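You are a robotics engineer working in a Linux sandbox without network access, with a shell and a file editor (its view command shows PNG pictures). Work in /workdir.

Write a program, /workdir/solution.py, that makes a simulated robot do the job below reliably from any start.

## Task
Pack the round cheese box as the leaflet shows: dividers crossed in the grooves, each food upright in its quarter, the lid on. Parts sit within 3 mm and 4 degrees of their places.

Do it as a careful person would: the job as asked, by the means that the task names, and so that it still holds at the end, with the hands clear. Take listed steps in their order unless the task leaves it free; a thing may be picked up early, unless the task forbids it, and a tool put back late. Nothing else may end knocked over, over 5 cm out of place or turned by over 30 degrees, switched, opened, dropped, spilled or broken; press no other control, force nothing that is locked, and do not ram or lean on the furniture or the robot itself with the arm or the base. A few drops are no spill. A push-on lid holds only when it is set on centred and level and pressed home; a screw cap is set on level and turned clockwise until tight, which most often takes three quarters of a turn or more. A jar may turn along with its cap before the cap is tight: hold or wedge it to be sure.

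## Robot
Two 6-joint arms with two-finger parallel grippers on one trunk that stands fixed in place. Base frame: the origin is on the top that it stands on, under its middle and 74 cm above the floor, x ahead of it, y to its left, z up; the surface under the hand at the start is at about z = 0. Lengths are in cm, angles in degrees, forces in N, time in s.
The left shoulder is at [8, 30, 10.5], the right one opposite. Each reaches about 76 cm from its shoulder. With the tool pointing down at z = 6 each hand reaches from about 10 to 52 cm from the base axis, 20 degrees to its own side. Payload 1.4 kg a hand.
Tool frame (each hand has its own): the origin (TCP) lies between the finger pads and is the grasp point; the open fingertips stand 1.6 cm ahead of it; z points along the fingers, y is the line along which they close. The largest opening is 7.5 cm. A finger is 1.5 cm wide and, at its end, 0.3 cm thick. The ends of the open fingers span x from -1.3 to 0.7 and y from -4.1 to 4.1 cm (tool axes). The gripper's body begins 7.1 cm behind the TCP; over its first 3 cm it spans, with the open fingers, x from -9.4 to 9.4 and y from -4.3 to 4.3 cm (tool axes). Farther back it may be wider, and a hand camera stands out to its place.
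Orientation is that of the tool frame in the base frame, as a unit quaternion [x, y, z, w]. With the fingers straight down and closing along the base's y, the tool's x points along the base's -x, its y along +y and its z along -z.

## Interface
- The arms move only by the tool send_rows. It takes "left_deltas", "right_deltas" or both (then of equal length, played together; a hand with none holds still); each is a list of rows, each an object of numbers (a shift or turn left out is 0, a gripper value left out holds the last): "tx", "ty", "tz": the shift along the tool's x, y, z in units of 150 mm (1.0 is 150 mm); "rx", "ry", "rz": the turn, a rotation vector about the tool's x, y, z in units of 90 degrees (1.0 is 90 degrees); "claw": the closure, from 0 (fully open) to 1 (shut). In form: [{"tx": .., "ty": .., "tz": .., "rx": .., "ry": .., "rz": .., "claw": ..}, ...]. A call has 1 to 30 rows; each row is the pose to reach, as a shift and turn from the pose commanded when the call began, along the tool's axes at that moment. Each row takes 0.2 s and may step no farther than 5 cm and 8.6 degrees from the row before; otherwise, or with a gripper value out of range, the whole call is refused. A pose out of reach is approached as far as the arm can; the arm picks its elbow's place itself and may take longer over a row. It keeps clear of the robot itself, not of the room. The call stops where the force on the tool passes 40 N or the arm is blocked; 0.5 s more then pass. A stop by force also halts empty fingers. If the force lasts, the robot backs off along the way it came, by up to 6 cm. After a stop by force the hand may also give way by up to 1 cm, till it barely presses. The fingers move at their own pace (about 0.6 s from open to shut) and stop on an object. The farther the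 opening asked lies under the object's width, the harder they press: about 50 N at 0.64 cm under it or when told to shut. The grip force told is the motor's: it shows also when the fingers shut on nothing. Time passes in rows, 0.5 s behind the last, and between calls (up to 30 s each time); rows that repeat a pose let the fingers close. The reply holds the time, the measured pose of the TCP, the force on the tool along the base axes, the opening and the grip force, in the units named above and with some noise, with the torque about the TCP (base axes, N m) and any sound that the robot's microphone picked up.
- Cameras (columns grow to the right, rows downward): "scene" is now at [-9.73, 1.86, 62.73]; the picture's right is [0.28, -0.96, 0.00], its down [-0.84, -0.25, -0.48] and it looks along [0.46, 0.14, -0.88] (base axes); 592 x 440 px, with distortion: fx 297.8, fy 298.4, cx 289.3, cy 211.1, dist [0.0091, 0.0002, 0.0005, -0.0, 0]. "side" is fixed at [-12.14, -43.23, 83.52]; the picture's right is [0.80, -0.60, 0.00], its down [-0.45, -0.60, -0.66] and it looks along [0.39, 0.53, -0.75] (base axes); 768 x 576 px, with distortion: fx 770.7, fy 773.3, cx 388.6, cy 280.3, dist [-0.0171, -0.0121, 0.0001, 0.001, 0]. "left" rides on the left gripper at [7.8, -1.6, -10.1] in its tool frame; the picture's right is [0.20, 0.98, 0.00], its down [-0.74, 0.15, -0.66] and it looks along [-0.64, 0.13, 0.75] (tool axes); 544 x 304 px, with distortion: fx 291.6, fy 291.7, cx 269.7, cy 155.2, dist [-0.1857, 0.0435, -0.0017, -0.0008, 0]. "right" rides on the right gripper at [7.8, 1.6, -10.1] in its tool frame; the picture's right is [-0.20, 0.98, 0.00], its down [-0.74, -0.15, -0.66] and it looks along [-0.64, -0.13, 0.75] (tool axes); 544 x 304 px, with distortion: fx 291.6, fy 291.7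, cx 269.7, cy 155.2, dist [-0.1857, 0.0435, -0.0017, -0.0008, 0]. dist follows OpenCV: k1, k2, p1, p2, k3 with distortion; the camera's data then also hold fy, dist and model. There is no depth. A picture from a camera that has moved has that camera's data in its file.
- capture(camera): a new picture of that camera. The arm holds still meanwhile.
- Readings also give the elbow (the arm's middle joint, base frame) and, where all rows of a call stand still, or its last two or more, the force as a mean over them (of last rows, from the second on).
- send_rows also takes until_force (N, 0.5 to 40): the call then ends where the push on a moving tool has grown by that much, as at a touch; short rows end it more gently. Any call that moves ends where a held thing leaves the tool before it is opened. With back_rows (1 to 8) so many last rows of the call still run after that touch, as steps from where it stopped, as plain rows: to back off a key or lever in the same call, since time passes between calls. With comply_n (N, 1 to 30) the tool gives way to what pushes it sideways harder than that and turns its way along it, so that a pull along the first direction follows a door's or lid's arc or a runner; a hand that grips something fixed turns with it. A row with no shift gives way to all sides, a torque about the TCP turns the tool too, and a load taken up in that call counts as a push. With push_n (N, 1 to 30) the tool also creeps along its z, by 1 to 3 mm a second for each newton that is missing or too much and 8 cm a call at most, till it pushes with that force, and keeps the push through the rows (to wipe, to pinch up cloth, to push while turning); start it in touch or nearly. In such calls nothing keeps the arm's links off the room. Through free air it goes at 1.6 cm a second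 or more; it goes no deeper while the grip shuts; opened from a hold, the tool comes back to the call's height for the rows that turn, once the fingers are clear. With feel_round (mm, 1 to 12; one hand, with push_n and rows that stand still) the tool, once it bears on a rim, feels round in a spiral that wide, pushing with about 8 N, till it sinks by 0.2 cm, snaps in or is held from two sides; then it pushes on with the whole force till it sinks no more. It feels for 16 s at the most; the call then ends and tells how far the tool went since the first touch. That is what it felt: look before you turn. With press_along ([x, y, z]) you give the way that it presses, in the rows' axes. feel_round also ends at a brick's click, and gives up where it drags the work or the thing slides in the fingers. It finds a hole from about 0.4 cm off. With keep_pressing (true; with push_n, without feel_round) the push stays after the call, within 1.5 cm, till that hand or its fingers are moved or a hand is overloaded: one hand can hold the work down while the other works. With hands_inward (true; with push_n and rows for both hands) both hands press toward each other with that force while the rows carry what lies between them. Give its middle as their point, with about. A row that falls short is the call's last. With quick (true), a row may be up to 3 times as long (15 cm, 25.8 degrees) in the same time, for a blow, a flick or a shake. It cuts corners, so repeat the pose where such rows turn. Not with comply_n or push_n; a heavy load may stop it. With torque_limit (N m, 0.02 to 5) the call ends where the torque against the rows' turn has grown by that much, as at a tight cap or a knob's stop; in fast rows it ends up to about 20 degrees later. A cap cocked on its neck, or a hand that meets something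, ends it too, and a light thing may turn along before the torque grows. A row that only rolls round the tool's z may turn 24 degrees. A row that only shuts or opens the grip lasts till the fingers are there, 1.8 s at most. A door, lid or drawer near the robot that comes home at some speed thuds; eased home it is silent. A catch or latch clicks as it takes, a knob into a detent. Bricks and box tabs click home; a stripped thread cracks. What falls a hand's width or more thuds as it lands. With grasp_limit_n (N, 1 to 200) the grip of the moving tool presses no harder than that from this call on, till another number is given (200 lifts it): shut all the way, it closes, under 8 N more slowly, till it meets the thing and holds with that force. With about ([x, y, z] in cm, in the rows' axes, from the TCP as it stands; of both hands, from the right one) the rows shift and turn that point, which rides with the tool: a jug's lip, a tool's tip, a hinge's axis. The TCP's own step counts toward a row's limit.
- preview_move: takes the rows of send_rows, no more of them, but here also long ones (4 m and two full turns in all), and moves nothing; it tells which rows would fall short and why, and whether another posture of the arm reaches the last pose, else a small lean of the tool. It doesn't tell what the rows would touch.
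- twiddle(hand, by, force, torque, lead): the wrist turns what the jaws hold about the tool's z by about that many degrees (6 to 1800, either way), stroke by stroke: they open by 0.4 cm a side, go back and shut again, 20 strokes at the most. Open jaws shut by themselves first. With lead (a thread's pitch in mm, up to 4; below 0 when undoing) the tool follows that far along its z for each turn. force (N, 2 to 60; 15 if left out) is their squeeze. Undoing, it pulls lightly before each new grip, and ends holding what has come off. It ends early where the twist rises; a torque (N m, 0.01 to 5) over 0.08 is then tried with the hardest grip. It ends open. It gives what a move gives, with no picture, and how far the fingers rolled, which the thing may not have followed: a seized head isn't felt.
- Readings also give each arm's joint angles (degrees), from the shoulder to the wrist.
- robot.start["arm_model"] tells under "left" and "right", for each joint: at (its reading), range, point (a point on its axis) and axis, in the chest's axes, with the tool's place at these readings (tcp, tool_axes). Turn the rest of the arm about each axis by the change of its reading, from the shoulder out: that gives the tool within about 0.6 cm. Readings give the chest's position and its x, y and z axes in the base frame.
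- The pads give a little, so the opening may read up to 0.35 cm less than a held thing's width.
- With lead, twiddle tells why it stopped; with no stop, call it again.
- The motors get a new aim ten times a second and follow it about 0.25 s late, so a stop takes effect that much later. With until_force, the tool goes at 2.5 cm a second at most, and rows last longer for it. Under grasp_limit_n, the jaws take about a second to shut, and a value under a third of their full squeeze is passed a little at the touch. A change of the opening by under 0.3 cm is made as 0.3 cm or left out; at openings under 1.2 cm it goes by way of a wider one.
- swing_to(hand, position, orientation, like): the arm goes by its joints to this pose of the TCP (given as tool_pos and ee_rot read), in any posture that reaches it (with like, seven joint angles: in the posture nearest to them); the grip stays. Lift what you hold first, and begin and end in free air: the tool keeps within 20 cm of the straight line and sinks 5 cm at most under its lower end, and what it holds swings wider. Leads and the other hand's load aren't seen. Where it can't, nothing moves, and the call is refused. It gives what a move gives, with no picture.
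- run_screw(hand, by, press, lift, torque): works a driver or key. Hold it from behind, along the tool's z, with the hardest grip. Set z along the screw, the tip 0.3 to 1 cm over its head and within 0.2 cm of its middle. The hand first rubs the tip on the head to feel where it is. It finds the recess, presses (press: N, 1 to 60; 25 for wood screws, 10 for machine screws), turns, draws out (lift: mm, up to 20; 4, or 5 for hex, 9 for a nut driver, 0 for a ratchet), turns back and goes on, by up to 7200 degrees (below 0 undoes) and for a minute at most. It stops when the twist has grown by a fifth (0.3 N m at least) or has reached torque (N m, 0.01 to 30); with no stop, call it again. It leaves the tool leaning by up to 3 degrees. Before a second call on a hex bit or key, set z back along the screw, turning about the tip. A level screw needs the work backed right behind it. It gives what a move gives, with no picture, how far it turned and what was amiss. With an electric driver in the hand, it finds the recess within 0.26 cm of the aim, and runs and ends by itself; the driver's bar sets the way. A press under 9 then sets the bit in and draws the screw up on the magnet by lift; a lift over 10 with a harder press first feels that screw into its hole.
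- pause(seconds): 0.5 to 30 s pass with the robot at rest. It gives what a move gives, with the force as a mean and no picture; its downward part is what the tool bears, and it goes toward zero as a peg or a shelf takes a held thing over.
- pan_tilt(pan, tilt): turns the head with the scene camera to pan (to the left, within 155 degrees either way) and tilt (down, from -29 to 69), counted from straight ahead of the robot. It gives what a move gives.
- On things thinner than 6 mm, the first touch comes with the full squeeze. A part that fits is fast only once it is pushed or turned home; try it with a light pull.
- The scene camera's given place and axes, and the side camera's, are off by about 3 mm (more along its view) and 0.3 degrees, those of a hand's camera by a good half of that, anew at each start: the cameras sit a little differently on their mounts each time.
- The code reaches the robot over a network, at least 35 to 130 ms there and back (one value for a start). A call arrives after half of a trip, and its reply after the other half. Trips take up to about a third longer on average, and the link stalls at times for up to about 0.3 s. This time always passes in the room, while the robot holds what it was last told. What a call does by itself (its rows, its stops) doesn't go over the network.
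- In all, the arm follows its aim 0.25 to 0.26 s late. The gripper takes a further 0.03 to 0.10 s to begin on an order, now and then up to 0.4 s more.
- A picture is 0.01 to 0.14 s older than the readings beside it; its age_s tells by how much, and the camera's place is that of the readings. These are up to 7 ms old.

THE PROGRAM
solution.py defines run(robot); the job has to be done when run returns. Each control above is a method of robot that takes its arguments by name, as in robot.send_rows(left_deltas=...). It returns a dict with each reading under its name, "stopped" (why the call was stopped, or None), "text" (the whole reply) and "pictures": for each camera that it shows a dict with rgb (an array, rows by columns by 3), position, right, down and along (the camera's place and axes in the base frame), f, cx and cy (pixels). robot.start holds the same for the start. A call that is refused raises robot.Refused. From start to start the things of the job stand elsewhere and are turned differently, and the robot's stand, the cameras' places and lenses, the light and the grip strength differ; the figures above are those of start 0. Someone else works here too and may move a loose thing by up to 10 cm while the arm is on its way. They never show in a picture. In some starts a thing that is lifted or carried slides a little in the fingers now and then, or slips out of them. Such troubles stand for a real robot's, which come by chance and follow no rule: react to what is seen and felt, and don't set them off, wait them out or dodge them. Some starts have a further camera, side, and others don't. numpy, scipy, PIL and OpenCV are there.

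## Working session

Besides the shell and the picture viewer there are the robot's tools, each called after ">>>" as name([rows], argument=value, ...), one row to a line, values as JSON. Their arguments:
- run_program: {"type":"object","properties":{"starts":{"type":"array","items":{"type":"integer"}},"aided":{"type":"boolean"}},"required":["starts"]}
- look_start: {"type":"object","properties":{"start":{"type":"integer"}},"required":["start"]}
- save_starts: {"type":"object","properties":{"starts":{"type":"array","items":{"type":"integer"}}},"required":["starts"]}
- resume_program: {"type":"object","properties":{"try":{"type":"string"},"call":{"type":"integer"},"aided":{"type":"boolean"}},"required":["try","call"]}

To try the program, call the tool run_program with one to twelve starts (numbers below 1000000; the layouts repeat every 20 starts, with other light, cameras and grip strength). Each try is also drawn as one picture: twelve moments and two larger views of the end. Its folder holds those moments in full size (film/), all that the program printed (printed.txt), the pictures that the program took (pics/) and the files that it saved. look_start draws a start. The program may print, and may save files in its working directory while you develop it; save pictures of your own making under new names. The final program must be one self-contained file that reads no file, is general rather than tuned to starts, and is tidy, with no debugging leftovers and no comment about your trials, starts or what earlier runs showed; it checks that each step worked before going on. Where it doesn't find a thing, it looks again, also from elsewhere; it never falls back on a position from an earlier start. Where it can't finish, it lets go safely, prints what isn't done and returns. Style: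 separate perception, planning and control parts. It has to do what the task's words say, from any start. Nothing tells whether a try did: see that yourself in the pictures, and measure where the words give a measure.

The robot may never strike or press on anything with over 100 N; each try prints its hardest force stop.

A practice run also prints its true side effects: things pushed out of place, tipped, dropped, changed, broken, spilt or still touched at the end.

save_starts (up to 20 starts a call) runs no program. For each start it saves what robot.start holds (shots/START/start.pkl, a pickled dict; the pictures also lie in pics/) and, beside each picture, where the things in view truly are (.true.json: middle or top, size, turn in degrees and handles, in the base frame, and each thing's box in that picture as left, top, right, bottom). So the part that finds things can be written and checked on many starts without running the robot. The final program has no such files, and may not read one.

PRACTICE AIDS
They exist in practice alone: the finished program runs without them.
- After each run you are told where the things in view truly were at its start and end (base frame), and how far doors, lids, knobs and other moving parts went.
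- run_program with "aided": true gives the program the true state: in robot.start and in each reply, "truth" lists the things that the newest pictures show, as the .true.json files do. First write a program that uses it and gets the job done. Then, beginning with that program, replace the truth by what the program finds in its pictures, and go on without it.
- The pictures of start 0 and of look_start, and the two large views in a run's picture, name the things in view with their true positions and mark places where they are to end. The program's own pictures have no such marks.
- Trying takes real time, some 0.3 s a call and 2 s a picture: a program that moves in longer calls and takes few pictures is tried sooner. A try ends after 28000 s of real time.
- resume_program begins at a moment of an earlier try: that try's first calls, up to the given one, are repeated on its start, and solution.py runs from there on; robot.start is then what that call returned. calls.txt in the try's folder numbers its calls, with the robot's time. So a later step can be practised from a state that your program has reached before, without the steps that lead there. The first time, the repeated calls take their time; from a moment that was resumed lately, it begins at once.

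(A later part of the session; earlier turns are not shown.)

```bash
cd /workdir; cat src/p3_planning.py src/p4_control.py
```

```text
# ======================================================================================
# Planning
# ======================================================================================

CARRY_HEIGHT = Box.height + 1.4  # of the lowest point of a hand or of what it carries
JOINT_MARGIN = 4

Grasp = namedtuple("Grasp", "hand grip turn score")


def other_hand(hand):
    return HANDS[hand == HANDS[0]]


def mast_distance(points):
    """The head's mast stands at the origin and leans back."""
    return np.minimum(drum_distance(points, 7.0, 0, 11),
                      drum_distance(points + np.multiply.outer(points[..., 2], 0.1 * X), 4.0, 0, 70))


def blend(count):
    """Fractions of a move, easing in and out; the largest step is about 1.5 / count."""
    s = np.arange(1, count + 1) / count
    return s * s * (3 - 2 * s)


def straight(start, end, step):
    """Poses along a straight line, no more than step apart."""
    move = untwist(invert(start) @ end)
    count = int(1.5 * max(np.linalg.norm(move[:3]) / step, np.linalg.norm(move[3:]) / 4)) + 1
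    return start @ twist(np.outer(blend(count), move))


class Planner:
    """Chooses poses and routes for the hands, from the belief."""

    def __init__(self, belief):
        self.belief, self.linkages = belief, belief.linkages
        self.random = np.random.default_rng(0)
        self.variety = 0.0  # how freely it departs from the best choice, which may have failed before

    def rest_pose(self, hand):
        """Out of the other arm's way and of the head's view, without swinging out to the right."""
        yaw, reach, height, pitch = (108, 40, 15, 20) if hand == "left" else (0, 24, 30, 50)
        return tool_pose(self.linkages[hand].base + reach * level(yaw) + height * Z, yaw, pitch)

    def distance(self, points, ignore=()):
        """From the points to the nearest thing that no hand holds."""
        belief = self.belief
        nearest = np.minimum(points[..., 2], mast_distance(points))
        for thing in belief.things():
            if thing not in ignore and belief.carrier[thing] not in HANDS:
                nearest = np.minimum(nearest, thing.distance(apply(invert(belief.place(thing)), points)))
        return nearest

    def arm_gap(self, hand, T, other_pose):
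        centres, radii = self.linkages[hand].balls(T, MAX_OPENING)
        others, other_radii = self.linkages[other_hand(hand)].balls(other_pose, MAX_OPENING)
        mine, theirs = [np.r_[0:len(r):9, np.flatnonzero(r)] for r in (radii, other_radii)]
        return ball_gap(centres[..., mine, :], radii[mine], others[theirs], other_radii[theirs])

    def clearance(self, hand, T, opening, ignore=()):
        """The least gap from the arm to the things."""
        centres, radii = self.linkages[hand].balls(T, opening)
        moving = np.arange(len(radii)) != np.argmax(radii)
        return (self.distance(centres[..., moving, :], ignore) - radii[moving]).min(-1)

    def freedom(self, hand, T):
        """Positive where the arm can take the true pose T; 1 or more where it can with ease."""
        linkage, reading = self.linkages[hand], self.belief.reading_for(hand, T, rounds=1)
        return np.minimum((linkage.slack(reading) - JOINT_MARGIN) / 12, linkage.self_gap(reading) / 2)

    def opening(self, hand, T, part):
        """How wide to open round the part at the tool pose T, sharing the room with its surroundings."""
        plays = np.linspace(*part.play, 8)
        room = [min(play / 2, self.clearance(hand, T, part.width + play, [part]) + 0.05) for play in plays]
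        return part.width + plays[np.argmax(room)]

    def rate(self, hand, part, places, grips):
        """How well the hand can grip or release the part at its places; -inf where it can't."""
        T = places @ grips
        lifted = raised(T, CARRY_HEIGHT - places[..., 2, 3].min())
        freedom = np.minimum(self.freedom(hand, T), self.freedom(hand, lifted))
        score, able = np.full(freedom.shape, -np.inf), freedom > 0
        if able.any():
            T = T[able]
            gap = self.clearance(hand, T, part.width + part.play[0], [part])
            apart = self.arm_gap(hand, T, self.rest_pose(other_hand(hand)))
            angles = self.linkages[hand].solve(T)[0]
            rating = (2 * np.minimum(gap / 0.5, 1) + 0.5 * np.minimum(gap, 1.5) + np.minimum(freedom[able], 1)
                      - np.abs(angles[:, 5]) / 300 - np.abs(angles[:, 4]) / 100
                      + self.variety * self.random.random(len(T)))
            score[able] = np.where((gap > -0.1) & (apart > 2.5), rating, -np.inf)
        return score

    def grasp(self, part, start, goal):
        """The best way to take the part from the start to the goal with one grip, or None."""
        (grips, merits), turns, options = part.grips(), part.turns(), []
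        for hand in HANDS:
            pick, place = (self.rate(hand, part, T @ turns, grips[:, None]) for T in (start, goal))
            scores = merits + pick.max(1) + place.max(1)
            k = scores.argmax()
            if np.isfinite(scores[k]):
                options.append(Grasp(hand, grips[k], turns[pick[k].argmax()], scores[k]))
        return max(options, default=None, key=lambda grasp: grasp.score)

    def turn_for(self, part, goal):
        """The best of its equal turns in which to bring the held part to the goal, or None."""
        hand, turns = self.belief.carrier[part], part.turns()
        scores = self.rate(hand, part, goal @ turns, self.belief.relative(hand, part))
        return turns[scores.argmax()] if np.isfinite(scores.max()) else None

    def relay(self, part, goal, spots):
        """One of the spots to which a hand can bring the part, for another grip to take it on to the goal."""
        here = self.belief.place(part)
        ring = spots[:, None] + 2 * Z + np.vstack([spokes(12) * (part.radius + 1), spokes(6) * part.radius / 2])
        spots = spots[self.distance(ring, [part]).min(1) > 1.5]
        reach = np.max([np.linalg.norm(spots - self.linkages[hand].base, axis=1) for hand in HANDS], 0)
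        for spot in spots[np.argsort(reach)][:40:5]:
            between = pose(about(Z, heading(here[:, 0])), spot)
            held = self.belief.carrier[part] in HANDS
            first = self.turn_for(part, between) if held else self.grasp(part, here, between)
            if first is not None and (goal is None or self.grasp(part, between, goal)):
                return between
        raise Setback(f"the {part.name} can't be brought to its place")

    def viewpoint(self, hand, target, distance, yaw=None, pitch=25, keep_off=()):
        """A tool pose whose camera sees the target beside the fingers, as near to the wish as may be.

        keep_off are poses of the other hand that have to stay clear. None if there is no such pose.
        """
        linkage = self.linkages[hand]
        yaw = heading(target - linkage.base) if yaw is None else yaw
        yaws, pitches, distances = grid(yaw + np.arange(-100.0, 101, 10), pitch + np.arange(-15.0, 21, 5),
                                        distance * np.array([0.9, 1, 1.12, 1.25, 1.4]))
        T = tool_pose((0, 0, 0), yaws, pitches)
        camera = T @ linkage.mount
        T[:, :3, 3] = target - camera[:, :3, 3] - distances[:, None] * (camera[:, :3, :3] @ unit(Z - 0.24 * Y))
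        cost = (np.abs(yaws - yaw) / 40 + np.abs(pitches - pitch) / 20 + 4 * np.abs(distances / distance - 1)
                + self.variety * self.random.random(len(T)))
        able = (self.freedom(hand, T) > 0.4) & (T[:, 2, 3] > CARRY_HEIGHT + 1.6)
        T, cost = T[able], cost[able]
        links, sizes = linkage.links(T)
        share = np.linspace(0.1, 1, 7)
        sight = (T @ linkage.mount)[:, None, :3, 3] * (1 - share[:, None]) + np.outer(share, target)
        able = ((self.clearance(hand, T, MAX_OPENING) > 1.5)
                & (ball_gap(sight, share * distance / 4, links[:, Linkage.UPPER_ARM], sizes[Linkage.UPPER_ARM]) > 0))
        for other_pose in keep_off or [self.belief.tool(other_hand(hand))]:
            able &= self.arm_gap(hand, T, other_pose) > 3.5
        return T[able][cost[able].argmin()] if able.any() else None

    def route(self, hand, end, step):
        """Poses from the hand's place to the end, sweeping round the arm's base, over or past the things."""
        belief, linkage = self.belief, self.linkages[hand]

        def polar(T):
            out, (yaw, pitch, roll) = T[:3, 3] - linkage.base, tool_angles(T)
            return np.array([heading(out), np.hypot(*out[:2]), out[2], wrap(yaw - heading(out)), pitch, roll])

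        def poses(c):
            p = linkage.base + level(c[:, 0]) * c[:, 1:2] + np.outer(c[:, 2], Z)
            return tool_pose(p, c[:, 0] + c[:, 3], c[:, 4], c[:, 5])

        a, b, load = polar(belief.tool(hand)), polar(end), belief.load(hand)
        best = None
        for out, up, lean in ((0, 0, 0), (0, 4, 0), (-7, 0, 0), (7, 0, 0), (-7, 5, 0), (7, 5, 0), (0, 9, 15),
                              (-14, 5, 10), (12, 9, 15)):
            def path(s, detour=np.array([0, out, up, 0, 0 if load else lean, 0])):
                return poses(a + np.outer(s, b - a) + np.outer(np.sin(np.pi * s), detour))

            T = path(np.linspace(0, 1, 31))
            margins = [self.clearance(hand, T, belief.opening[hand]) - 1.2,
                       self.arm_gap(hand, T, belief.tool(other_hand(hand))) - 3,
                       3 * (self.freedom(hand, T) - 0.25)]
            if load:
                margins.append(self.distance(apply(T @ belief.relative(load, hand), load.outline())).min(-1) - 1)
            short = sum(min(0, m.min() - min(0, m[0], m[-1])) for m in margins)
            if best is None or short > best[0] + 0.1:
                best = short, path, T
            if short > -0.1:
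                break
        short, path, T = best
        if short < -1.2:
            raise Setback(f"there is no clear route for the {hand} hand")
        moves = untwist(invert(T[:-1]) @ T[1:])
        pace = max(np.linalg.norm(moves[:, :3], axis=1).max() / step, np.linalg.norm(moves[:, 3:], axis=1).max() / 7)
        return path(blend(int(1.5 * 30 * pace) + 2))


# ======================================================================================
# Control
# ======================================================================================

class Arm:
    """Moves one hand to true poses, by way of the belief's calibration."""

    def __init__(self, robot, belief, planner, hand):
        self.robot, self.belief, self.planner, self.hand = robot, belief, planner, hand
        self.linkage = belief.linkages[hand]
        self.aim = belief.reading[hand]  # the pose last commanded

    @property
    def pose(self):
        return self.belief.tool(self.hand)

    @property
    def opening(self):
        return self.belief.opening[self.hand]

    def joints(self, T=None):
        return self.linkage.solve(self.belief.reading[self.hand] if T is None else T)[0]

    def send(self, aims, opening=None, **options):
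        """Command up to 30 poses. True if the call ran to its end, False if it stopped at a touch."""
        rows = [dict(zip(("tx", "ty", "tz", "rx", "ry", "rz"), move.tolist()))
                for move in untwist(invert(self.aim) @ aims) / (15, 15, 15, 90, 90, 90)]
        if opening is not None:
            rows[0]["claw"] = float(np.clip(1 - opening / MAX_OPENING, 0, 1))
        try:
            reply = self.robot.send_rows(**{self.hand + "_deltas": rows}, **options)
        except self.robot.Refused as refusal:
            raise Setback(f"a move of the {self.hand} hand was refused: {refusal}") from None
        for hand in HANDS:
            self.belief.note_reading(hand, read_tool(reply, hand))
            self.belief.opening[hand] = reply[hand + "_grip_width"]
        reading, stopped = self.belief.reading[self.hand], reply["stopped"]
        if stopped and "as much as was asked" in stopped:
            along = unit(aims[-1, :3, 3] - self.aim[:3, 3])
            self.aim = pose(p=along * (dot(reading[:3, 3] - self.aim[:3, 3], along) + 0.3)) @ self.aim
            return False
        if stopped or "out of reach" in reply["text"]:
            self.aim = reading
            raise Setback(f"the {self.hand} hand was stopped: {stopped or 'out of reach'}")
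        self.aim = aims[-1]
        return True

    @staticmethod
    def drag(turns):
        """By how much friction keeps the joints behind their command after these turns."""
        return 0.25 * np.tanh(turns / 0.4)

    def aim_for(self, target):
        reading = self.belief.reading_for(self.hand, target)
        return self.linkage.turned(reading, self.drag(self.joints(reading) - self.joints()))

    def follow(self, aims, **options):
        """Move through free air; what the arm then trails beyond its friction is made up for from now on."""
        before = self.joints()
        for part in np.array_split(np.concatenate([aims, aims[-1:]]), len(aims) // 30 + 1):
            self.send(part, **options)
        lag = self.joints(self.aim) - self.joints() - self.drag(self.joints() - before)
        self.aim = self.linkage.turned(self.aim, -0.3 * np.clip(lag, -2, 2))

    def travel(self, target, **options):
        """Go a long way, round whatever is in between."""
        route = self.planner.route(self.hand, target, 2.6 if self.belief.load(self.hand) else 3.8)
        first, last = invert(self.pose) @ self.aim, invert(target) @ self.aim_for(target)
        self.follow(route @ first @ twist(np.outer(blend(len(route)), untwist(invert(first) @ last))), **options)

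    def slide(self, target, step=1.5, **options):
        """Go in a straight line."""
        self.follow(straight(self.aim, self.aim_for(target), step), **options)

    def settle(self, target, tolerance):
        """Work the arm against its friction until it is at the target; height matters less."""
        for _ in range(7):
            shift, turn = self.pose[:3, 3] - target[:3, 3], untwist(invert(self.pose) @ target)[3:]
            if np.linalg.norm(shift * (1, 1, 0.4)) < tolerance and np.linalg.norm(turn) < 8 * tolerance:
                break
            self.slide(target, 1.0)

    def push(self, target, force):
        """Go straight towards the target until something resists with this force."""
        self.send(straight(self.aim, self.aim_for(target), 0.5)[:30], until_force=force)

    def rise(self, z):
        """Go straight up to this height of the tool."""
        if self.pose[2, 3] < z - 0.3:
            self.slide(raised(self.pose, z - self.pose[2, 3]))

    def open(self, opening):
        self.send(np.array([self.aim] * 2), opening)

    def close(self, force):
        self.send(np.array([self.aim] * 7), 0, grasp_limit_n=force)
        for _ in range(3):
            before = self.opening
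            self.send(self.aim[None])
            if abs(self.opening - before) < 0.06:
                break

    def holds(self, part):
        return max(part.width - 0.6, 0.15) < self.opening < part.width + 0.3
```

```bash
cd /workdir; cat src/p5_job.py; cat dev/harness.py dev/build.py dev/show.sh dev/mv.py dev/ed.py
```

```text
# ======================================================================================
# The job
# ======================================================================================

GRIPPED = np.array([0.06, 0.3, 0.04, 1.5, 0.4, 1.5])  # how far the fingers move a part as they close
SET_DOWN = np.array([0.1, 0.1, 0.12, 1, 1, 0.5])      # and as they open
FREE = np.inf
ATTEMPTS = 14


class Job:
    def __init__(self, robot):
        self.belief = Belief(robot.start, {hand: Linkage(robot.start, hand) for hand in HANDS})
        self.vision, self.planner = Vision(robot, self.belief), Planner(self.belief)
        self.arms = {hand: Arm(robot, self.belief, self.planner, hand) for hand in HANDS}
        self.box, self.leaflet, self.parts = Box(), Leaflet(), leaflet_steps()
        self.dividers, self.foods, self.lid = self.parts[:2], self.parts[2:-1], self.parts[-1]
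        self.calibrated = set()

    # ---- looking

    def look(self, camera, *subjects):
        """Take a picture and update all that it shows; tells for each subject whether it was seen."""
        belief, view, seen = self.belief, self.vision.capture(camera), {}
        others = [thing for thing in belief.things()
                  if thing not in (*subjects, self.leaflet) and belief.carrier[thing] not in HANDS]
        for thing in sorted([*others, *subjects], key=lambda thing: thing is not self.box):
            doubt = (SLIPPED if belief.carrier[thing] in HANDS else NUDGED) * (thing in subjects)
            seen[thing] = self.vision.observe(view, thing, doubt)
            if seen[thing] is False and thing in subjects:
                seen[thing] = self.vision.observe(view, thing, 3 * doubt) or False
        return [seen[thing] for thing in subjects]

    def expect(self, camera, *subjects):
        for thing, seen in zip(subjects, self.look(camera, *subjects)):
            if seen is False and self.belief.carrier[thing] not in HANDS:
                self.belief.forget(thing)
                raise Setback(f"the {thing.name} is not where it was expected")

    def middle(self, thing):
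        return self.belief.place(thing)[:3, 3] + Z * thing.height / 2

    def face(self, hand, target, distance, turn=0, pitch=25):
        """Bring an empty hand's camera to bear on the target; False if that can't be done."""
        yaw = heading(target - self.belief.linkages[hand].base) + turn
        viewpoint = None if self.belief.load(hand) else self.planner.viewpoint(hand, target, distance, yaw, pitch)
        if viewpoint is not None:
            self.arms[hand].travel(viewpoint, opening=MAX_OPENING)
        return viewpoint is not None

    def rest(self, hand):
        arm, target = self.arms[hand], self.planner.rest_pose(hand)
        if np.linalg.norm(arm.pose[:3, 3] - target[:3, 3]) > 4:
            arm.travel(target)

    def vantages(self):
        """Pictures of the table: from the head, then from the hands as they go over it."""
        for hand in HANDS:
            self.rest(hand)
        yield self.vision.overview()
        for hand, bearings in (("left", (60, 20, -20, -55)), ("right", (15, 45))):
            for bearing in bearings:
                if self.face(hand, self.belief.linkages[hand].base + 30 * level(bearing), 32):
                    yield self.vision.capture(hand)
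                    yield self.vision.capture("scene")
            self.rest(hand)

    def missing(self):
        return [thing for thing in (self.box, self.leaflet, *self.parts)
                if thing in self.belief.lost or thing not in self.belief.carrier]

    def survey(self):
        """Check that the loose things are where they were, and search for those that are not."""
        belief, vision = self.belief, self.vision
        for count, view in enumerate(self.vantages()):
            for thing in belief.things():
                if belief.carrier[thing] is None and vision.observe(view, thing) is False and count == 0:
                    belief.forget(thing)
            sought = self.missing()
            if self.box in sought:
                self.box.grooves_known = False
                self.calibrated.clear()
            for thing in sought:
                vision.discover(view, thing)
            if set(self.dividers) & set(sought) and all(self.stands_loose(part) for part in self.dividers):
                vision.tell_dividers_apart(view, *self.dividers)
            if not self.missing():
                return
        raise Setback("not to be seen: " + ", ".join(thing.name for thing in self.missing()))

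    def stands_loose(self, part):
        return part in self.belief.things() and self.belief.carrier[part] is None

    def calibrate(self, hand):
        """Let the hand look at the box from a few sides, which tells the errors of its readings."""
        self.rest(other_hand(hand))
        for turn, pitch, distance in ((0, 22, 27), (40, 15, 23), (-40, 25, 24)):
            if self.face(hand, self.middle(self.box), distance, turn, pitch):
                self.expect(hand, self.box)
                if not self.box.grooves_known:
                    self.vision.find_grooves(self.vision.capture(hand), self.box)
        if not self.box.grooves_known:
            raise Setback("the grooves of the box are not to be seen")
        self.calibrated.add(hand)

    def inspect(self):
        """Look at the foods in the box from several sides."""
        hand = min(HANDS, key=lambda hand: np.linalg.norm(self.middle(self.box) - self.belief.linkages[hand].base))
        self.rest(other_hand(hand))
        unseen = set(self.foods)
        for turn in (70, 0, -70):
            if self.face(hand, self.middle(self.box) + Z, 21, turn, 5):
                box_seen, *seen = self.look(hand, self.box, *self.foods)
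                if box_seen is False:
                    raise Setback("the box is not where it was expected")
                unseen -= {food for food, sight in zip(self.foods, seen) if sight}
        for food in unseen:
            self.belief.forget(food)
        if unseen:
            raise Setback("not in its quarter: " + ", ".join(food.name for food in unseen))

    def misfit(self, part):
        """How far the part is from its seat, in cm and in degrees."""
        T = invert(part.seat) @ self.belief.relative(part, self.box)
        turn = abs(wrap(heading(T[:, 0]), part.symmetry)) if part.symmetry else 0
        return np.linalg.norm(T[:3, 3]), np.hypot(tilt_of(T), turn)

    def fits(self, part, tolerance=0.25):
        shift, turn = self.misfit(part)
        return shift < tolerance and turn < 3

    def is_packed(self, part):
        return part in self.belief.things() and self.belief.carrier[part] is self.box

    # ---- moving a part

    def pick(self, part, grasp):
        belief, arm, hand = self.belief, self.arms[grasp.hand], grasp.hand
        belief.hand_over(part, belief.carrier[part], turn=grasp.turn)
        tips = apply(grasp.grip, FINGER[:1, :1] * Z)[0, 2]

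        def target(height=0.0):
            return raised(belief.place(part) @ grasp.grip, height)

        self.rest(other_hand(hand))
        arm.travel(target(CARRY_HEIGHT + 0.5 - belief.place(part)[2, 3] - tips), opening=MAX_OPENING)
        self.expect(hand, part)
        opening, above = self.planner.opening(hand, target(), part), part.height - tips + 0.9
        arm.slide(target(above), opening=opening)
        self.expect(hand, part)
        arm.settle(target(above), (opening - part.width) / 8)
        arm.slide(target(), 0.8)
        arm.settle(target(), 0.13)
        arm.close(part.squeeze)
        if not arm.holds(part):
            arm.open(opening)
            belief.forget(part)
            raise Setback(f"the fingers did not get hold of the {part.name}")
        belief.hand_over(part, hand, GRIPPED)
        held = untwist(grasp.grip @ belief.relative(part, hand)) * (1, 0, 1, 0, 1, 0)
        belief.constrain(part, hand, invert(grasp.grip) @ twist(held), [FREE, 0.02, FREE, 0.25, FREE, 0.25])
        self.lift(hand)
        self.check_hold(part)

    def lift(self, hand):
        """Rise until the hand and its load are above the things."""
        arm, load = self.arms[hand], self.belief.load(hand)
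        lowest = apply(self.belief.place(load), load.outline())[:, 2].min() if load else arm.pose[2, 3] - 1.8
        arm.rise(arm.pose[2, 3] + CARRY_HEIGHT - lowest)

    def check_hold(self, part, *also):
        """Make sure that the part is still held, and see how it sits in the fingers."""
        hand = self.belief.carrier[part]
        if not self.arms[hand].holds(part):
            raise Setback(f"the {part.name} slipped out")
        self.expect(hand, *also, part)

    def tool_over(self, part, goal, height=0.0):
        """The tool pose that brings the held part to this height over the goal."""
        return raised(goal @ self.belief.relative(self.belief.carrier[part], part), height)

    def let_go(self, part, carrier):
        """Release the part, which comes to stand upright."""
        belief, arm = self.belief, self.arms[self.belief.carrier[part]]
        opening = self.planner.opening(arm.hand, arm.pose, part)
        belief.hand_over(part, carrier, SET_DOWN)
        if part is not self.lid:
            T = belief.relative(part, carrier)
            upright = pose(about(Z, heading(T[:, 0])), (*T[:2, 3], Box.floor if carrier else TRAY_FLOOR))
            belief.constrain(part, carrier, upright, [FREE, FREE, 0.02, 0.15, 0.15, FREE])
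        arm.open(opening)
        self.lift(arm.hand)

    def set_aside(self, part, spot):
        """Stand the held part on a free spot of a tray."""
        arm, goal = self.arms[self.belief.carrier[part]], spot @ self.turn_for(part, spot)
        arm.travel(self.tool_over(part, goal, CARRY_HEIGHT - goal[2, 3]))
        self.check_hold(part)
        arm.slide(self.tool_over(part, goal), 0.8)
        arm.settle(self.tool_over(part, goal), 0.15)
        self.let_go(part, None)

    def turn_for(self, part, goal):
        turn = self.planner.turn_for(part, goal)
        if turn is None:
            raise Setback(f"the hand can't bring the {part.name} to its place")
        return turn

    def seat(self, part):
        return self.belief.place(self.box) @ part.seat

    def place_food(self, food, turn):
        arm, high = self.arms[self.belief.carrier[food]], CARRY_HEIGHT - Box.floor

        def target(height=0.0):
            return self.tool_over(food, self.seat(food) @ turn, height)

        arm.travel(target(high))
        self.check_hold(food, self.box)
        arm.slide(target(Box.height - 0.2))
        arm.settle(target(Box.height - 0.2), 0.15)
        self.check_hold(food, self.box)
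        arm.slide(target(0.5), 1.0)
        self.look(arm.hand, self.box)
        arm.settle(target(), 0.06)
        self.let_go(food, self.box)
        self.look(arm.hand, self.box, food)

    def watcher(self, part, goal):
        """Bring the free hand's camera to where it sees the part go into the box from the side."""
        busy = self.belief.carrier[part]
        hand, target = other_hand(busy), goal[:3, 3] * (1, 1, 0) + 6 * Z
        yaw = heading(target - self.belief.linkages[hand].base)
        if part.symmetry:
            yaw += np.clip(wrap(heading(goal[:, 1]) - yaw, 180), -25, 25)
        viewpoint = self.planner.viewpoint(hand, target, 27, yaw, 32,
                                           [self.arms[busy].pose, self.tool_over(part, goal)])
        if viewpoint is None:
            return busy
        self.arms[hand].travel(viewpoint, opening=MAX_OPENING)
        return hand

    def place_fitting(self, part, turn):
        """Push a divider into its grooves, or the lid onto the box, while the other hand watches."""
        arm, seat = self.arms[self.belief.carrier[part]], part.seat[2, 3]

        def target(height):
            return self.tool_over(part, self.seat(part) @ turn, height)

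        arm.travel(target(CARRY_HEIGHT - seat))
        self.check_hold(part, self.box)
        watcher, entry = self.watcher(part, self.seat(part) @ turn), part.entry + 0.5 - seat
        self.expect(watcher, self.box, part)
        for force in part.pushes:
            arm.slide(target(entry))
            self.check_hold(part, self.box)
            self.expect(watcher, self.box, part)
            arm.settle(target(entry), 0.07)
            arm.push(target(-force / 6), force)
            self.look(watcher, self.box, part)
            if self.fits(part):
                self.let_go(part, self.box)
                self.box.filled = {divider.yaw for divider in self.dividers if self.is_packed(divider)}
                self.expect(watcher, self.box, part)
                return
        raise Setback(f"the {part.name} did not go home")

    def pack(self, part):
        """Bring the part to its seat, by way of a spot on a tray if one grip won't do."""
        belief, planner = self.belief, self.planner
        for _ in range(2):
            spot = None
            if belief.carrier[part] not in HANDS:
                grasp = planner.grasp(part, belief.place(part), self.seat(part))
                if grasp is None:
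                    spot = planner.relay(part, self.seat(part), self.vision.bare_spots(part))
                    grasp = planner.grasp(part, belief.place(part), spot)
                self.pick(part, grasp)
            self.rest(other_hand(belief.carrier[part]))
            turn = planner.turn_for(part, self.seat(part))
            if turn is not None:
                (self.place_food if part in self.foods else self.place_fitting)(part, turn)
                return
            self.set_aside(part, planner.relay(part, self.seat(part), self.vision.bare_spots(part))
                           if spot is None else spot)
        raise Setback(f"the {part.name} can't be brought to its place")

    # ---- the whole job

    def withdraw(self):
        """Take both hands up from whatever they were doing, and note what they have lost."""
        for hand, arm in self.arms.items():
            load = self.belief.load(hand)
            if load and not arm.holds(load):
                self.belief.forget(load)
            self.lift(hand)

    def work(self):
        """Do whatever is still to be done."""
        self.withdraw()
        self.survey()
        for hand in reversed(HANDS):
            if hand not in self.calibrated and not self.belief.load(hand):
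                self.calibrate(hand)
        for part in self.dividers + self.foods:
            if not self.is_packed(part):
                self.pack(part)
                self.planner.variety = 0
        if self.stands_loose(self.lid):
            for tolerance in (0.17, 0.2, 0.25):
                self.inspect()
                astray = [food for food in self.foods if not self.fits(food, tolerance)]
                if not astray:
                    break
                for food in astray:
                    self.pack(food)
        if not (self.is_packed(self.lid) and self.fits(self.lid)):
            self.pack(self.lid)
        for hand in HANDS:
            self.rest(hand)
        self.expect("scene", self.lid)

    def give_up(self):
        """Lower whatever is held until it touches, let go of it, and tell what is left undone."""
        undone = [part.name for part in self.parts if not (self.is_packed(part) and self.fits(part, 0.3))]
        print("Not done:", ", ".join(undone) or "the last check")
        for hand, arm in self.arms.items():
            load = self.belief.load(hand)
            if load:
                with suppress(Setback):
                    self.set_aside(load, self.planner.relay(load, None, self.vision.bare_spots(load)))
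            if self.belief.load(hand):
                with suppress(Setback):
                    arm.push(raised(arm.pose, -self.belief.place(load)[2, 3]), 6)
                    self.let_go(load, None)
            with suppress(Setback):
                self.lift(hand)
                self.rest(hand)

    def run(self):
        for arm in self.arms.values():
            yaw = tool_angles(arm.pose)[0]
            arm.slide(tool_pose(arm.pose[:3, 3] - 14 * level(yaw) + 2 * Z, yaw, 10), 3)
        for _ in range(ATTEMPTS):
            try:
                self.work()
                return
            except Setback as setback:
                print(f"Setback: {setback}")
                self.planner.variety += 0.3
        self.give_up()


def run(robot):
    Job(robot).run()
# ---------------- dev harness (not part of the final program)
import pickle, time, traceback, functools
TN={'box':'round cheese box','divider with its notch up':'notched divider A','divider with its notch down':'notched divider B','cheddar':'waxed cheddar truckle','crackers':'cracker stack','goat cheese':'herb goat cheese','jar':'fig chutney jar','lid':'round box lid','leaflet':'picnic cheese box leaflet'}
def _sn(t): return {'divider with its notch up':'A','divider with its notch down':'B','goat cheese':'goat'}.get(t.name,t.name)
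def _v(a,d=2): return '['+' '.join('%.*f'%(d,x) for x in a)+']'
def _T(T):
    return _v(T[:3,3])+'y%.1f p%.1f r%.1f'%tool_angles(T)
class _Dev:
    f=None;log=[];job=None;npic=0;im=None;truth={};depth=0;t=0;ncall=0
def _L(*a):
    print(' '*_Dev.depth+' '.join(map(str,a)),file=_Dev.f,flush=True)
class _Robot:
    def __init__(s,r):
        s.r=r;s.start=r.start;s.Refused=r.Refused;_Dev.log.append(('start',{},r.start));s.note(r.start)
    def note(s,o):
        _Dev.t=o.get('time',_Dev.t)
        if o.get('truth'):
            for x in o['truth']['things'] if isinstance(o['truth'],dict) else o['truth']:
                n=x['name']
                if n=='notched divider': n+=' A' if x['tilt']<90 else ' B'
                _Dev.truth[n]=x
    def __getattr__(s,n):
        f=getattr(s.r,n)
        def g(**k):
            _Dev.ncall+=1
            try: o=f(**k)
            except s.Refused as e:
                _L('REFUSED',n,e);raise
            _Dev.log.append((n,k,o));s.note(o)
            if n=='send_rows':
                h='left' if 'left_deltas' in k else 'right';rows=k[h+'_deltas']
                extra=[l for l in o['text'].split('\n') if any(w in l for w in ('sound','heard','reach','short','thud','click'))]
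                _L('#%d t%.0f'%(_Dev.ncall,o['time']),h[0],len(rows),'rows',{a:b for a,b in k.items() if 'deltas' not in a} or '',rows[0].get('claw',''),'rd',_T(read_tool(o,h)),'F',_v(o[h+'_wrist_force'],0),'w',o[h+'_grip_width'],o[h+'_finger_force'],o['stopped'] or '',extra or '')
            return o
        return g
def _flush():
    if _Dev.im is not None: cv2.imwrite('v%03d.jpg'%_Dev.npic,_Dev.im,[1,92]);_Dev.im=None
def _wrap(cls,name,after=None):
    f=getattr(cls,name)
    @functools.wraps(f)
    def g(s,*a,**k):
        _L('>',name,*[_sn(x) if isinstance(x,Thing) else x if isinstance(x,(str,float,int)) else _T(x) if getattr(x,'shape',0)==(4,4) else '%s %s'%(x.hand,_T(x.grip)) if isinstance(x,Grasp) else '' for x in a])
        _Dev.depth+=1
        try: r=f(s,*a,**k)
        except Setback as e:
            if not hasattr(e,'told'): e.told=1;_L('SETBACK',e)
            raise
        finally: _Dev.depth-=1
        if after: after(s,r,*a)
        return r
    setattr(cls,name,g)
_view=Vision.view
def _view2(s,c,p):
    _flush();_Dev.npic+=1;v=_view(s,c,p);im=p['rgb'][...,::-1].copy();im[v.free==0]=im[v.free==0]//4*3
    _Dev.im=cv2.resize(im,None,fx=1.5,fy=1.5,interpolation=cv2.INTER_CUBIC);_L('PIC',_Dev.npic,c,'#%d'%_Dev.ncall);return v
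Vision.view=_view2
_run=Search.run
def _run2(s,r):
    _Dev.fit=(s,_run(s,r));return _Dev.fit[1]
Search.run=_run2
def _true(t):
    x=_Dev.truth.get(TN[t.name])
    return x and (np.array(x['centre']),x['yaw'],x['tilt'])
def _rel(t):
    j=_Dev.job;B=j.belief
    if j.box not in B.carrier or t is j.leaflet or t not in B.carrier: return ''
    T=B.relative(t,j.box) if t is not j.box else B.place(t);c=apply(T,Z[None]*t.height/2)[0];s='est %s tilt%.1f'%(_v(c),tilt_of(T))+(' yaw%.1f'%heading(T[:,0]) if t.symmetry or t is j.box else '')
    a,b=_true(t),_true(j.box)
    if a and b:
        if t is j.box: s+=' TRUE %s yaw%s'%(_v(a[0],1),a[1])
        else: s+=' err %s tilt%s'%(_v(c-(a[0]-b[0]*(1,1,0))@B.place(j.box)[:3,:3]),a[2])
    return s
_obs=Vision.observe
def _obs2(s,view,thing,doubt=np.zeros(6)):
    _Dev.fit=(None,None);r=_obs(s,view,thing,doubt);se,f=_Dev.fit
    if f is not None:
        e=se.model(f.pose)[0];q=view.project(f.pose,e[:,:3]);q=q[view.shows(q)]
        for a in q: cv2.circle(_Dev.im,tuple(np.round((a+.5)*1.5-.5).astype(int)),0 if r else 1,(0,255,0) if r else (0,0,255),-1)
        off=untwist(invert(se.expected)@f.pose)
        if doubt.any() or not r: _L('  obs',_sn(thing),'ok' if r else 'FAIL','n%d q%.2f c%.2f'%(f.edges_seen,f.edges_found,f.colour),'off',_v(off[:3]),_v(off[3:],1),_rel(thing))
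    elif doubt.any(): _L('  obs',_sn(thing),'out of view')
    return r
Vision.observe=_obs2
for _n in ('travel','slide','open','close','push'): _wrap(Arm,_n)
_wrap(Arm,'settle',lambda s,r,T,*a:_L('  settled',_v(s.pose[:3,3]-T[:3,3]),_v(untwist(invert(T)@s.pose)[3:],1)))
for _n in [n for n in vars(Job) if callable(getattr(Job,n)) and n not in ('__init__','look','expect','middle','tool_over','goal','misfit','run','is_packed','rest','face','missing','stands_loose','fits','seat','turn_for','vantages','check_hold','lift')]:
    _wrap(Job,_n,(lambda s,r,p,*a:(_L('PACKED',_sn(p),_v(s.misfit(p)),_rel(p)),_Dev.sum.append('%s %.2f/%.1f'%(_sn(p),*s.misfit(p))))) if _n=='pack' else None)
def run(robot):
    _Dev.f=open('dev.txt','w');_Dev.log=[];_Dev.sum=[];_Dev.joint=[];_Dev.npic=_Dev.ncall=_Dev.depth=0;_Dev.truth={};t0=time.process_time()
    try:
        _Dev.job=Job(_Robot(robot));_Dev.job.run()
    except Exception:
        _L(traceback.format_exc());print(traceback.format_exc()[-120:])
    finally:
        _flush();B=_Dev.job.belief
        for k in B.slots:
            if isinstance(k,tuple): _L(k,_v(B.value(k,None)))
        print(' '.join(_Dev.sum),'t%.0f cpu%.0f pics%d calls%d'%(_Dev.t,time.process_time()-t0,_Dev.npic,_Dev.ncall))
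        pickle.dump(_Dev.log,open('log.pkl','wb'))
import glob,sys
src=''.join(open(f).read() for f in sorted(glob.glob('/workdir/src/p*.py'))).rstrip()+'\n'
open('/workdir/dev/sol.py','w').write(src)
if len(sys.argv)>1:
    if sys.argv[1]!='final':
        for f in sys.argv[1:]: src+='\n\n'+open(f'/workdir/dev/{f}.py').read()
    open('/workdir/solution.py','w').write(src)
#!/bin/bash
# show.sh run from-pattern [lines]
grep -v "^(" /workdir/runs/$1/dev.txt | grep -v "> slide\|> open\|> travel\|> close\|^  File\|^    [a-z_ ].*self\.\|~~" | awk "/$2/{p=1} p" | cut -c1-185 | head -${3:-100}
import sys
from mont import mont
run=sys.argv[1];ids=[]
for a in sys.argv[4:]:
    ids+=list(range(int(a.split('-')[0]),int(a.split('-')[-1])+1))
mont(['/workdir/runs/%s/v%03d.jpg'%(run,i) for i in ids],int(sys.argv[2]),'/workdir/dev/m0.png',float(sys.argv[3]),ids)
class F:
    def __init__(s,n):
        import glob
        s.p=glob.glob(f'/workdir/src/p{n}*.py')[0] if isinstance(n,int) else n;s.s=open(s.p).read()
    def rep(s,a,b):
        assert s.s.count(a)==1,(a,s.s.count(a));s.s=s.s.replace(a,b);s.save();return s
    def between(s,a,b,new):
        assert s.s.count(a)==1,(a,s.s.count(a))
        i=s.s.index(a);j=s.s.index(b,i+1) if b else len(s.s);s.s=s.s[:i]+new+s.s[j:];s.save();return s
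    def save(s): open(s.p,'w').write(s.s)
```

```bash
cd /workdir; ./dev/show.sh 011_start25 "pack jar" 60; cat runs/011_start25/printed.txt | head -20; ls runs/011_start25 | head -20; grep -n "SETBACK" runs/011_start21/dev.txt
```

```text
 > pack jar
  > pick jar right [-1.08 0.00 4.02]y0.0 p25.0 r0.0
    #214 t489 r 13 rows  0.0 rd [31.33 -9.52 9.62]y35.3 p28.8 r0.8 F [2 3 1] w 7.5 0.1  
   PIC 68 right #215
     obs jar ok n86 q0.93 c0.95 off [-0.19 -0.04 0.09] [0.0 0.0 0.0] est [19.40 2.49 2.56] tilt0.1 err [0.03 0.03 -0.04] tilt0
    #216 t492 r 4 rows  0.2293333333333334 rd [31.27 -9.95 7.64]y35.2 p28.4 r0.2 F [3 4 1] w 5.7 0.1  
   PIC 69 right #217
     obs lid FAIL n114 q0.34 c0.60 off [0.01 0.01 0.00] [0.0 0.0 -0.0] est [-26.44 -4.82 2.40] tilt0.2 err [-0.06 -0.08 0.00] tilt0
     obs jar ok n101 q0.94 c0.93 off [-0.12 -0.01 0.04] [0.0 -0.1 0.0] est [19.40 2.49 2.56] tilt0.1 err [0.03 0.03 -0.04] tilt0
   > settle [31.73 -10.91 7.04]y37.5 p25.0 r0.0 0.19999999999999996
     settled [0.00 -0.01 -0.12] [0.2 -0.1 0.0]
    #218 t494 r 6 rows   rd [31.24 -9.85 5.23]y35.3 p28.1 r0.3 F [-0 -1 2] w 5.7 0.0  
   > settle [31.73 -10.91 4.44]y37.5 p25.0 r0.0 0.13
     settled [-0.04 0.02 0.10] [0.1 0.1 -0.0]
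    #219 t497 r 7 rows {'grasp_limit_n': 12} 1.0 rd [31.23 -9.81 5.06]y35.6 p28.0 r0.2 F [0 0 1] w 4.1 13.1  
    #220 t498 r 1 rows   rd [31.23 -9.81 5.06]y35.6 p28.0 r0.2 F [0 1 0] w 4.1 13.7  
    #221 t500 r 8 rows   rd [31.32 -9.89 11.77]y35.5 p28.2 r0.4 F [1 2 0] w 2.6 0.0 stopped in row 8 (right hand): the held thing left the tool; the commanded pose is now the measured o
    SETBACK the right hand was stopped: stopped in row 8 (right hand): the held thing left the tool; the commanded pose is now the measured one
> work
 > withdraw
 > survey
   #222 t504 r 14 rows   rd [29.53 -29.86 31.03]y-2.8 p52.8 r1.8 F [0 1 -0] w 0.0 44.0  
  PIC 70 scene #223
    obs jar FAIL n107 q0.22 c0.12 off [0.53 0.49 0.43] [-0.1 0.4 0.0] est [19.41 2.55 9.24] tilt0.2 err [1.25 6.40 6.75] tilt90
 > pack jar
  > pick jar right [-0.95 0.00 4.47]y0.0 p20.0 r0.0
    #224 t510 r 17 rows  0.0 rd [24.96 -7.35 9.55]y58.3 p23.0 r-0.2 F [-0 -0 1] w 7.5 0.1  
   PIC 71 right #225
     obs B FAIL n52 q0.46 c0.27 off [-0.00 -0.00 -0.00] [0.0 0.1 -0.1] est [-0.04 0.15 2.70] tilt0.1 yaw90.4 err [-0.04 0.15 -0.00] tilt180
     obs jar FAIL n78 q0.35 c0.36 off [-1.24 -0.39 0.08] [-0.1 -0.1 0.0] est [18.17 -4.27 2.52] tilt0.1 err [0.00 -0.41 0.03] tilt90
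     obs jar FAIL n77 q0.36 c0.36 off [-1.25 -0.39 0.07] [-0.1 -0.1 0.0] est [18.17 -4.27 2.52] tilt0.1 err [0.00 -0.41 0.03] tilt90
   SETBACK the jar is not where it was expected
> work
 > withdraw
 > survey
   #226 t516 r 17 rows   rd [29.58 -29.83 31.05]y-2.6 p53.0 r1.7 F [-0 -0 -1] w 7.5 0.1  
  PIC 72 scene #227
    obs jar ok n104 q0.55 c0.34 off [0.12 -0.40 -0.73] [-0.4 0.2 0.0] est [18.17 -4.27 2.52] tilt0.1 err [0.00 -0.42 0.03] tilt90
 > pack jar
  > pick jar right [-0.95 0.00 4.47]y0.0 p20.0 r0.0
    #228 t522 r 17 rows  0.0 rd [25.05 -7.41 9.54]y58.4 p23.0 r-0.2 F [-2 -3 -1] w 7.5 0.0  
   PIC 73 right #229
     obs B FAIL n52 q0.48 c0.29 off [-0.00 -0.00 -0.00] [0.0 0.1 -0.1] est [-0.04 0.15 2.70] tilt0.1 yaw90.4 err [-0.04 0.15 -0.00] tilt180
     obs jar FAIL n80 q0.35 c0.36 off [-1.09 -0.44 -0.01] [-0.0 -0.1 0.0] est [18.17 -4.27 2.52] tilt0.1 err [0.00 -0.42 0.03] tilt90
     obs jar FAIL n74 q0.36 c0.34 off [-1.26 -0.20 -0.00] [-0.0 -0.1 0.0] est [18.17 -4.27 2.52] tilt0.1 err [0.00 -0.42 0.03] tilt90
   SETBACK the jar is not where it was expected
> work
 > withdraw
 > survey
   #230 t527 r 17 rows   rd [29.51 -29.91 31.21]y-3.1 p53.1 r1.8 F [-0 -0 -4] w 7.5 0.2  
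  PIC 74 scene #231
    obs jar ok n104 q0.55 c0.33 off [0.14 -0.45 -0.78] [-0.4 0.3 0.0] est [18.17 -4.26 2.52] tilt0.1 err [-0.00 -0.41 0.04] tilt90
 > pack jar
  > pick jar right [-0.80 0.00 4.36]y0.0 p30.0 r0.0
    #232 t533 r 15 rows  0.0 rd [24.97 -7.06 9.72]y42.8 p33.5 r0.6 F [1 -1 2] w 7.5 0.1  
   PIC 75 right #233
     obs B FAIL n46 q0.63 c0.29 off [0.00 -0.01 -0.02] [0.0 0.1 -0.1] est [-0.04 0.15 2.70] tilt0.1 yaw90.4 err [-0.04 0.16 -0.00] tilt180
     obs jar FAIL n44 q0.25 c0.45 off [-1.64 0.26 0.03] [-0.0 -0.1 -0.0] est [18.17 -4.26 2.52] tilt0.1 err [-0.00 -0.41 0.03] tilt90
     obs jar FAIL n40 q0.38 c0.47 off [-1.76 0.30 -0.00] [0.1 -0.1 -0.0] est [18.17 -4.26 2.52] tilt0.1 err [-0.00 -0.41 0.03] tilt90
   SETBACK the jar is not where it was expected
Setback: the left hand was stopped: out of reach
Setback: the left hand was stopped: out of reach
Setback: the left hand was stopped: out of reach
Setback: the right hand was stopped: out of reach
Setback: the right hand was stopped: stopped in row 8 (right hand): the held thing left the tool; the commanded pose is now the measured one
Setback: the jar is not where it was expected
Setback: the jar is not where it was expected
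Setback: the jar is not where it was expected
Setback: the jar is not where it was expected
Setback: the jar is not where it was expected
Setback: the jar is not where it was expected
Setback: the jar is not where it was expected
Setback: the jar is not where it was expected
Setback: the jar is not where it was expected
Not done: jar, lid
A 0.07/0.1 B 0.14/0.5 cheddar 0.12/0.0 crackers 0.03/0.0 goat 0.09/0.0 t608 cpu89 pics87 calls258
calls.txt
dev.txt
film
film.png
log.pkl
pics
printed.txt
solution.py
v001.jpg
v002.jpg
v003.jpg
v004.jpg
v005.jpg
v006.jpg
v007.jpg
v008.jpg
v009.jpg
v010.jpg
v011.jpg
v012.jpg
132:   SETBACK the divider with its notch up did not go home
155:     SETBACK there is no clear route for the left hand
173:     SETBACK there is no clear route for the left hand
191:     SETBACK there is no clear route for the left hand
351:    SETBACK the right hand was stopped: out of reach
```

```bash
cd /workdir; sed -n 100,200p runs/011_start21/dev.txt | grep -v "> slide\|> open\|> travel\|> close" | cut -c1-200; nproc; free -g
```

```text
     #44 t116 r 2 rows   rd [30.98 11.74 9.74]y93.8 p25.5 r1.7 F [-2 -3 -1] w 0.32 36.5  
     #45 t117 r 2 rows   rd [31.01 11.73 9.76]y93.7 p25.5 r1.7 F [1 2 1] w 0.32 36.5  
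     #46 t118 r 2 rows   rd [30.98 11.67 9.65]y93.7 p25.4 r1.8 F [0 1 -0] w 0.32 36.9  
     settled [0.00 -0.01 0.11] [-0.0 -0.0 -0.1]
   > push [31.94 11.75 2.83]y96.9 p24.7 r0.1 8
    #47 t120 r 20 rows {'until_force': 8}  rd [30.96 11.60 9.11]y93.7 p25.2 r1.8 F [-1 -1 -0] w 0.32 36.8 stopped in row 4 (right hand): the force on the tool changed by as much as was asked; the comm
   PIC 16 left #48
     obs box ok n211 q0.88 c0.83 off [-0.02 0.06 -0.00] [0.1 -0.1 0.0] est [32.17 9.89 2.79] tilt0.0 yaw-83.1 TRUE [31.4 9.9 2.8] yaw-83.0
     obs A ok n111 q0.71 c0.95 off [0.09 -0.01 0.01] [-0.0 0.2 0.0] est [0.05 -0.04 7.08] tilt0.1 yaw-179.9 err [0.05 0.06 0.08] tilt0
    #49 t121 r 2 rows   rd [30.86 11.65 10.13]y93.7 p25.3 r1.7 F [-5 -9 -4] w 0.32 36.7  
   PIC 17 right #50
     obs box ok n232 q0.89 c0.90 off [-0.01 0.04 0.03] [-0.1 0.1 0.0] est [32.17 9.89 2.79] tilt0.0 yaw-83.1 TRUE [31.4 9.9 2.8] yaw-83.0
     obs A ok n40 q0.71 c0.92 off [-0.00 -0.00 -0.03] [0.0 -0.0 0.0] est [-0.01 -0.01 8.08] tilt0.1 yaw-179.9 err [0.00 0.09 -0.02] tilt0
   PIC 18 left #51
     obs box ok n230 q0.88 c0.84 off [0.00 0.05 -0.02] [0.0 -0.1 -0.1] est [32.17 9.89 2.79] tilt0.0 yaw-83.1 TRUE [31.4 9.9 2.8] yaw-83.0
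     obs A ok n103 q0.79 c0.96 off [-0.00 0.01 0.02] [0.0 0.1 -0.0] est [-0.00 -0.01 8.08] tilt0.1 yaw-179.9 err [0.00 0.09 -0.02] tilt0
   > settle [31.95 11.73 8.98]y96.9 p24.7 r0.1 0.07
     #52 t124 r 2 rows   rd [31.01 11.60 10.15]y93.6 p25.4 r1.9 F [-1 -1 -1] w 0.32 36.6  
     #53 t125 r 2 rows   rd [31.06 11.72 10.05]y93.7 p25.6 r1.6 F [1 0 1] w 0.32 36.2  
     #54 t126 r 2 rows   rd [31.03 11.60 9.58]y93.5 p25.3 r2.0 F [1 2 -0] w 0.32 37.0  
     settled [0.00 -0.05 0.03] [-0.1 0.0 0.1]
   > push [31.95 11.73 2.18]y96.9 p24.7 r0.1 12
    #55 t130 r 21 rows {'until_force': 12}  rd [30.85 11.69 4.81]y93.5 p25.5 r1.9 F [-3 -4 -1] w 0.32 36.3 stopped in row 18 (right hand): the force on the tool changed by as much as was asked; the co
   PIC 19 left #56
     obs box ok n219 q0.81 c0.86 off [-0.01 0.03 -0.03] [-0.0 -0.0 -0.6] est [32.17 9.89 2.79] tilt0.0 yaw-83.1 TRUE [31.4 9.9 2.8] yaw-83.0
     obs A ok n92 q0.49 c0.78 off [0.15 -0.00 -0.01] [0.0 -0.3 0.0] est [-0.08 -0.25 2.75] tilt0.4 yaw179.9 err [-0.07 -0.15 -0.05] tilt0
   SETBACK the divider with its notch up did not go home
> work
 > withdraw
   #57 t133 r 8 rows   rd [30.86 11.65 11.45]y93.6 p25.7 r1.8 F [-2 -4 -2] w 0.32 36.1  
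 > survey
   #58 t139 l 27 rows   rd [20.07 38.07 20.15]y44.9 p38.2 r6.5 F [-1 -2 -1] w 7.5 0.1  
   #59 t145 l 27 rows   rd [-6.34 66.95 15.31]y104.6 p19.0 r4.7 F [2 -2 -2] w 7.5 0.0  
   #60 t150 r 18 rows   rd [37.19 -12.62 20.91]y42.7 p37.8 r3.0 F [-3 0 -2] w 0.32 36.2  
   #61 t154 r 18 rows   rd [29.77 -29.56 29.73]y-5.0 p49.5 r4.3 F [1 0 -0] w 0.32 36.7  
  PIC 20 scene #62
 > pack A
  > place_fitting A [0.00 0.00 0.00]y-0.0 p0.0 r180.0
    #63 t158 r 18 rows   rd [37.14 -11.08 20.14]y46.1 p36.7 r2.7 F [-4 -2 -4] w 0.32 36.5  
    #64 t163 r 18 rows   rd [30.90 11.71 11.41]y93.8 p25.5 r1.7 F [-2 -4 -2] w 0.32 36.4  
   PIC 21 right #65
     obs box ok n222 q0.88 c0.93 off [-0.09 -0.13 -0.02] [-0.1 0.0 0.0] est [32.14 9.88 2.79] tilt0.0 yaw-83.1 TRUE [31.4 9.9 2.8] yaw-83.0
     obs A ok n40 q0.78 c0.93 off [0.02 -0.01 -0.00] [0.0 0.2 -0.0] est [-0.08 0.04 9.35] tilt0.3 yaw179.9 err [0.02 0.02 -0.05] tilt1
   > watcher A [32.14 9.88 0.49]y-83.1 p0.0 r-180.0
     SETBACK there is no clear route for the left hand
> work
 > withdraw
 > survey
   #66 t168 r 18 rows   rd [37.23 -12.51 20.89]y43.3 p37.9 r2.8 F [-0 0 -2] w 0.32 36.3  
   #67 t172 r 18 rows   rd [29.78 -29.57 29.74]y-5.2 p49.9 r4.6 F [-0 1 -2] w 0.32 36.4  
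  PIC 22 scene #68
 > pack A
  > place_fitting A [0.00 0.00 0.00]y-0.0 p0.0 r180.0
    #69 t177 r 18 rows   rd [37.33 -10.95 20.16]y46.3 p36.6 r2.7 F [-5 -2 -6] w 0.32 36.8  
    #70 t181 r 18 rows   rd [30.81 11.71 11.34]y94.1 p25.4 r1.7 F [-2 -3 -2] w 0.32 36.8  
   PIC 23 right #71
     obs box ok n219 q0.90 c0.93 off [-0.06 -0.12 -0.02] [-0.1 0.0 0.1] est [32.13 9.88 2.79] tilt0.0 yaw-83.1 TRUE [31.4 9.9 2.8] yaw-83.0
     obs A ok n40 q0.77 c0.94 off [0.03 -0.01 -0.05] [-0.0 0.7 0.0] est [-0.10 -0.04 9.28] tilt0.3 yaw-179.7 err [0.00 0.04 -0.02] tilt1
   > watcher A [32.13 9.88 0.49]y-83.1 p0.0 r-180.0
     SETBACK there is no clear route for the left hand
> work
 > withdraw
 > survey
   #72 t186 r 18 rows   rd [37.35 -12.56 20.88]y43.3 p38.0 r2.7 F [4 3 4] w 0.32 36.3  
   #73 t191 r 18 rows   rd [29.91 -29.57 29.85]y-5.0 p49.7 r4.4 F [-0 1 -3] w 0.32 36.4  
  PIC 24 scene #74
 > pack A
  > place_fitting A [0.00 0.00 0.00]y-0.0 p0.0 r180.0
    #75 t195 r 18 rows   rd [37.17 -10.93 20.18]y46.0 p36.4 r2.9 F [2 -1 1] w 0.32 36.5  
    #76 t200 r 18 rows   rd [30.77 11.71 11.36]y93.7 p25.4 r1.8 F [-2 -3 -2] w 0.32 36.7  
   PIC 25 right #77
     obs box ok n221 q0.90 c0.93 off [-0.03 -0.09 -0.03] [-0.1 -0.0 0.0] est [32.12 9.88 2.79] tilt0.0 yaw-83.1 TRUE [31.4 9.9 2.8] yaw-83.0
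     obs A ok n40 q0.78 c0.90 off [-0.01 -0.01 -0.04] [0.0 0.5 0.0] est [-0.11 -0.11 9.28] tilt0.2 yaw-179.9 err [0.01 0.07 -0.02] tilt1
   > watcher A [32.12 9.88 0.49]y-83.1 p0.0 r-180.0
     SETBACK there is no clear route for the left hand
> work
 > withdraw
 > survey
   #78 t205 r 18 rows   rd [37.37 -12.53 20.99]y43.0 p37.8 r2.8 F [-3 0 -4] w 0.32 36.7  
   #79 t209 r 18 rows   rd [29.92 -29.49 29.86]y-5.1 p49.8 r4.6 F [0 1 -1] w 0.32 36.3  
  PIC 26 scene #80
 > pack A
  > place_fitting A [0.00 0.00 0.00]y-0.0 p0.0 r180.0
2
               total        used        free      shared  buff/cache   available
Mem:               3           0           3           0           0           3
Swap:              0           0           0
```

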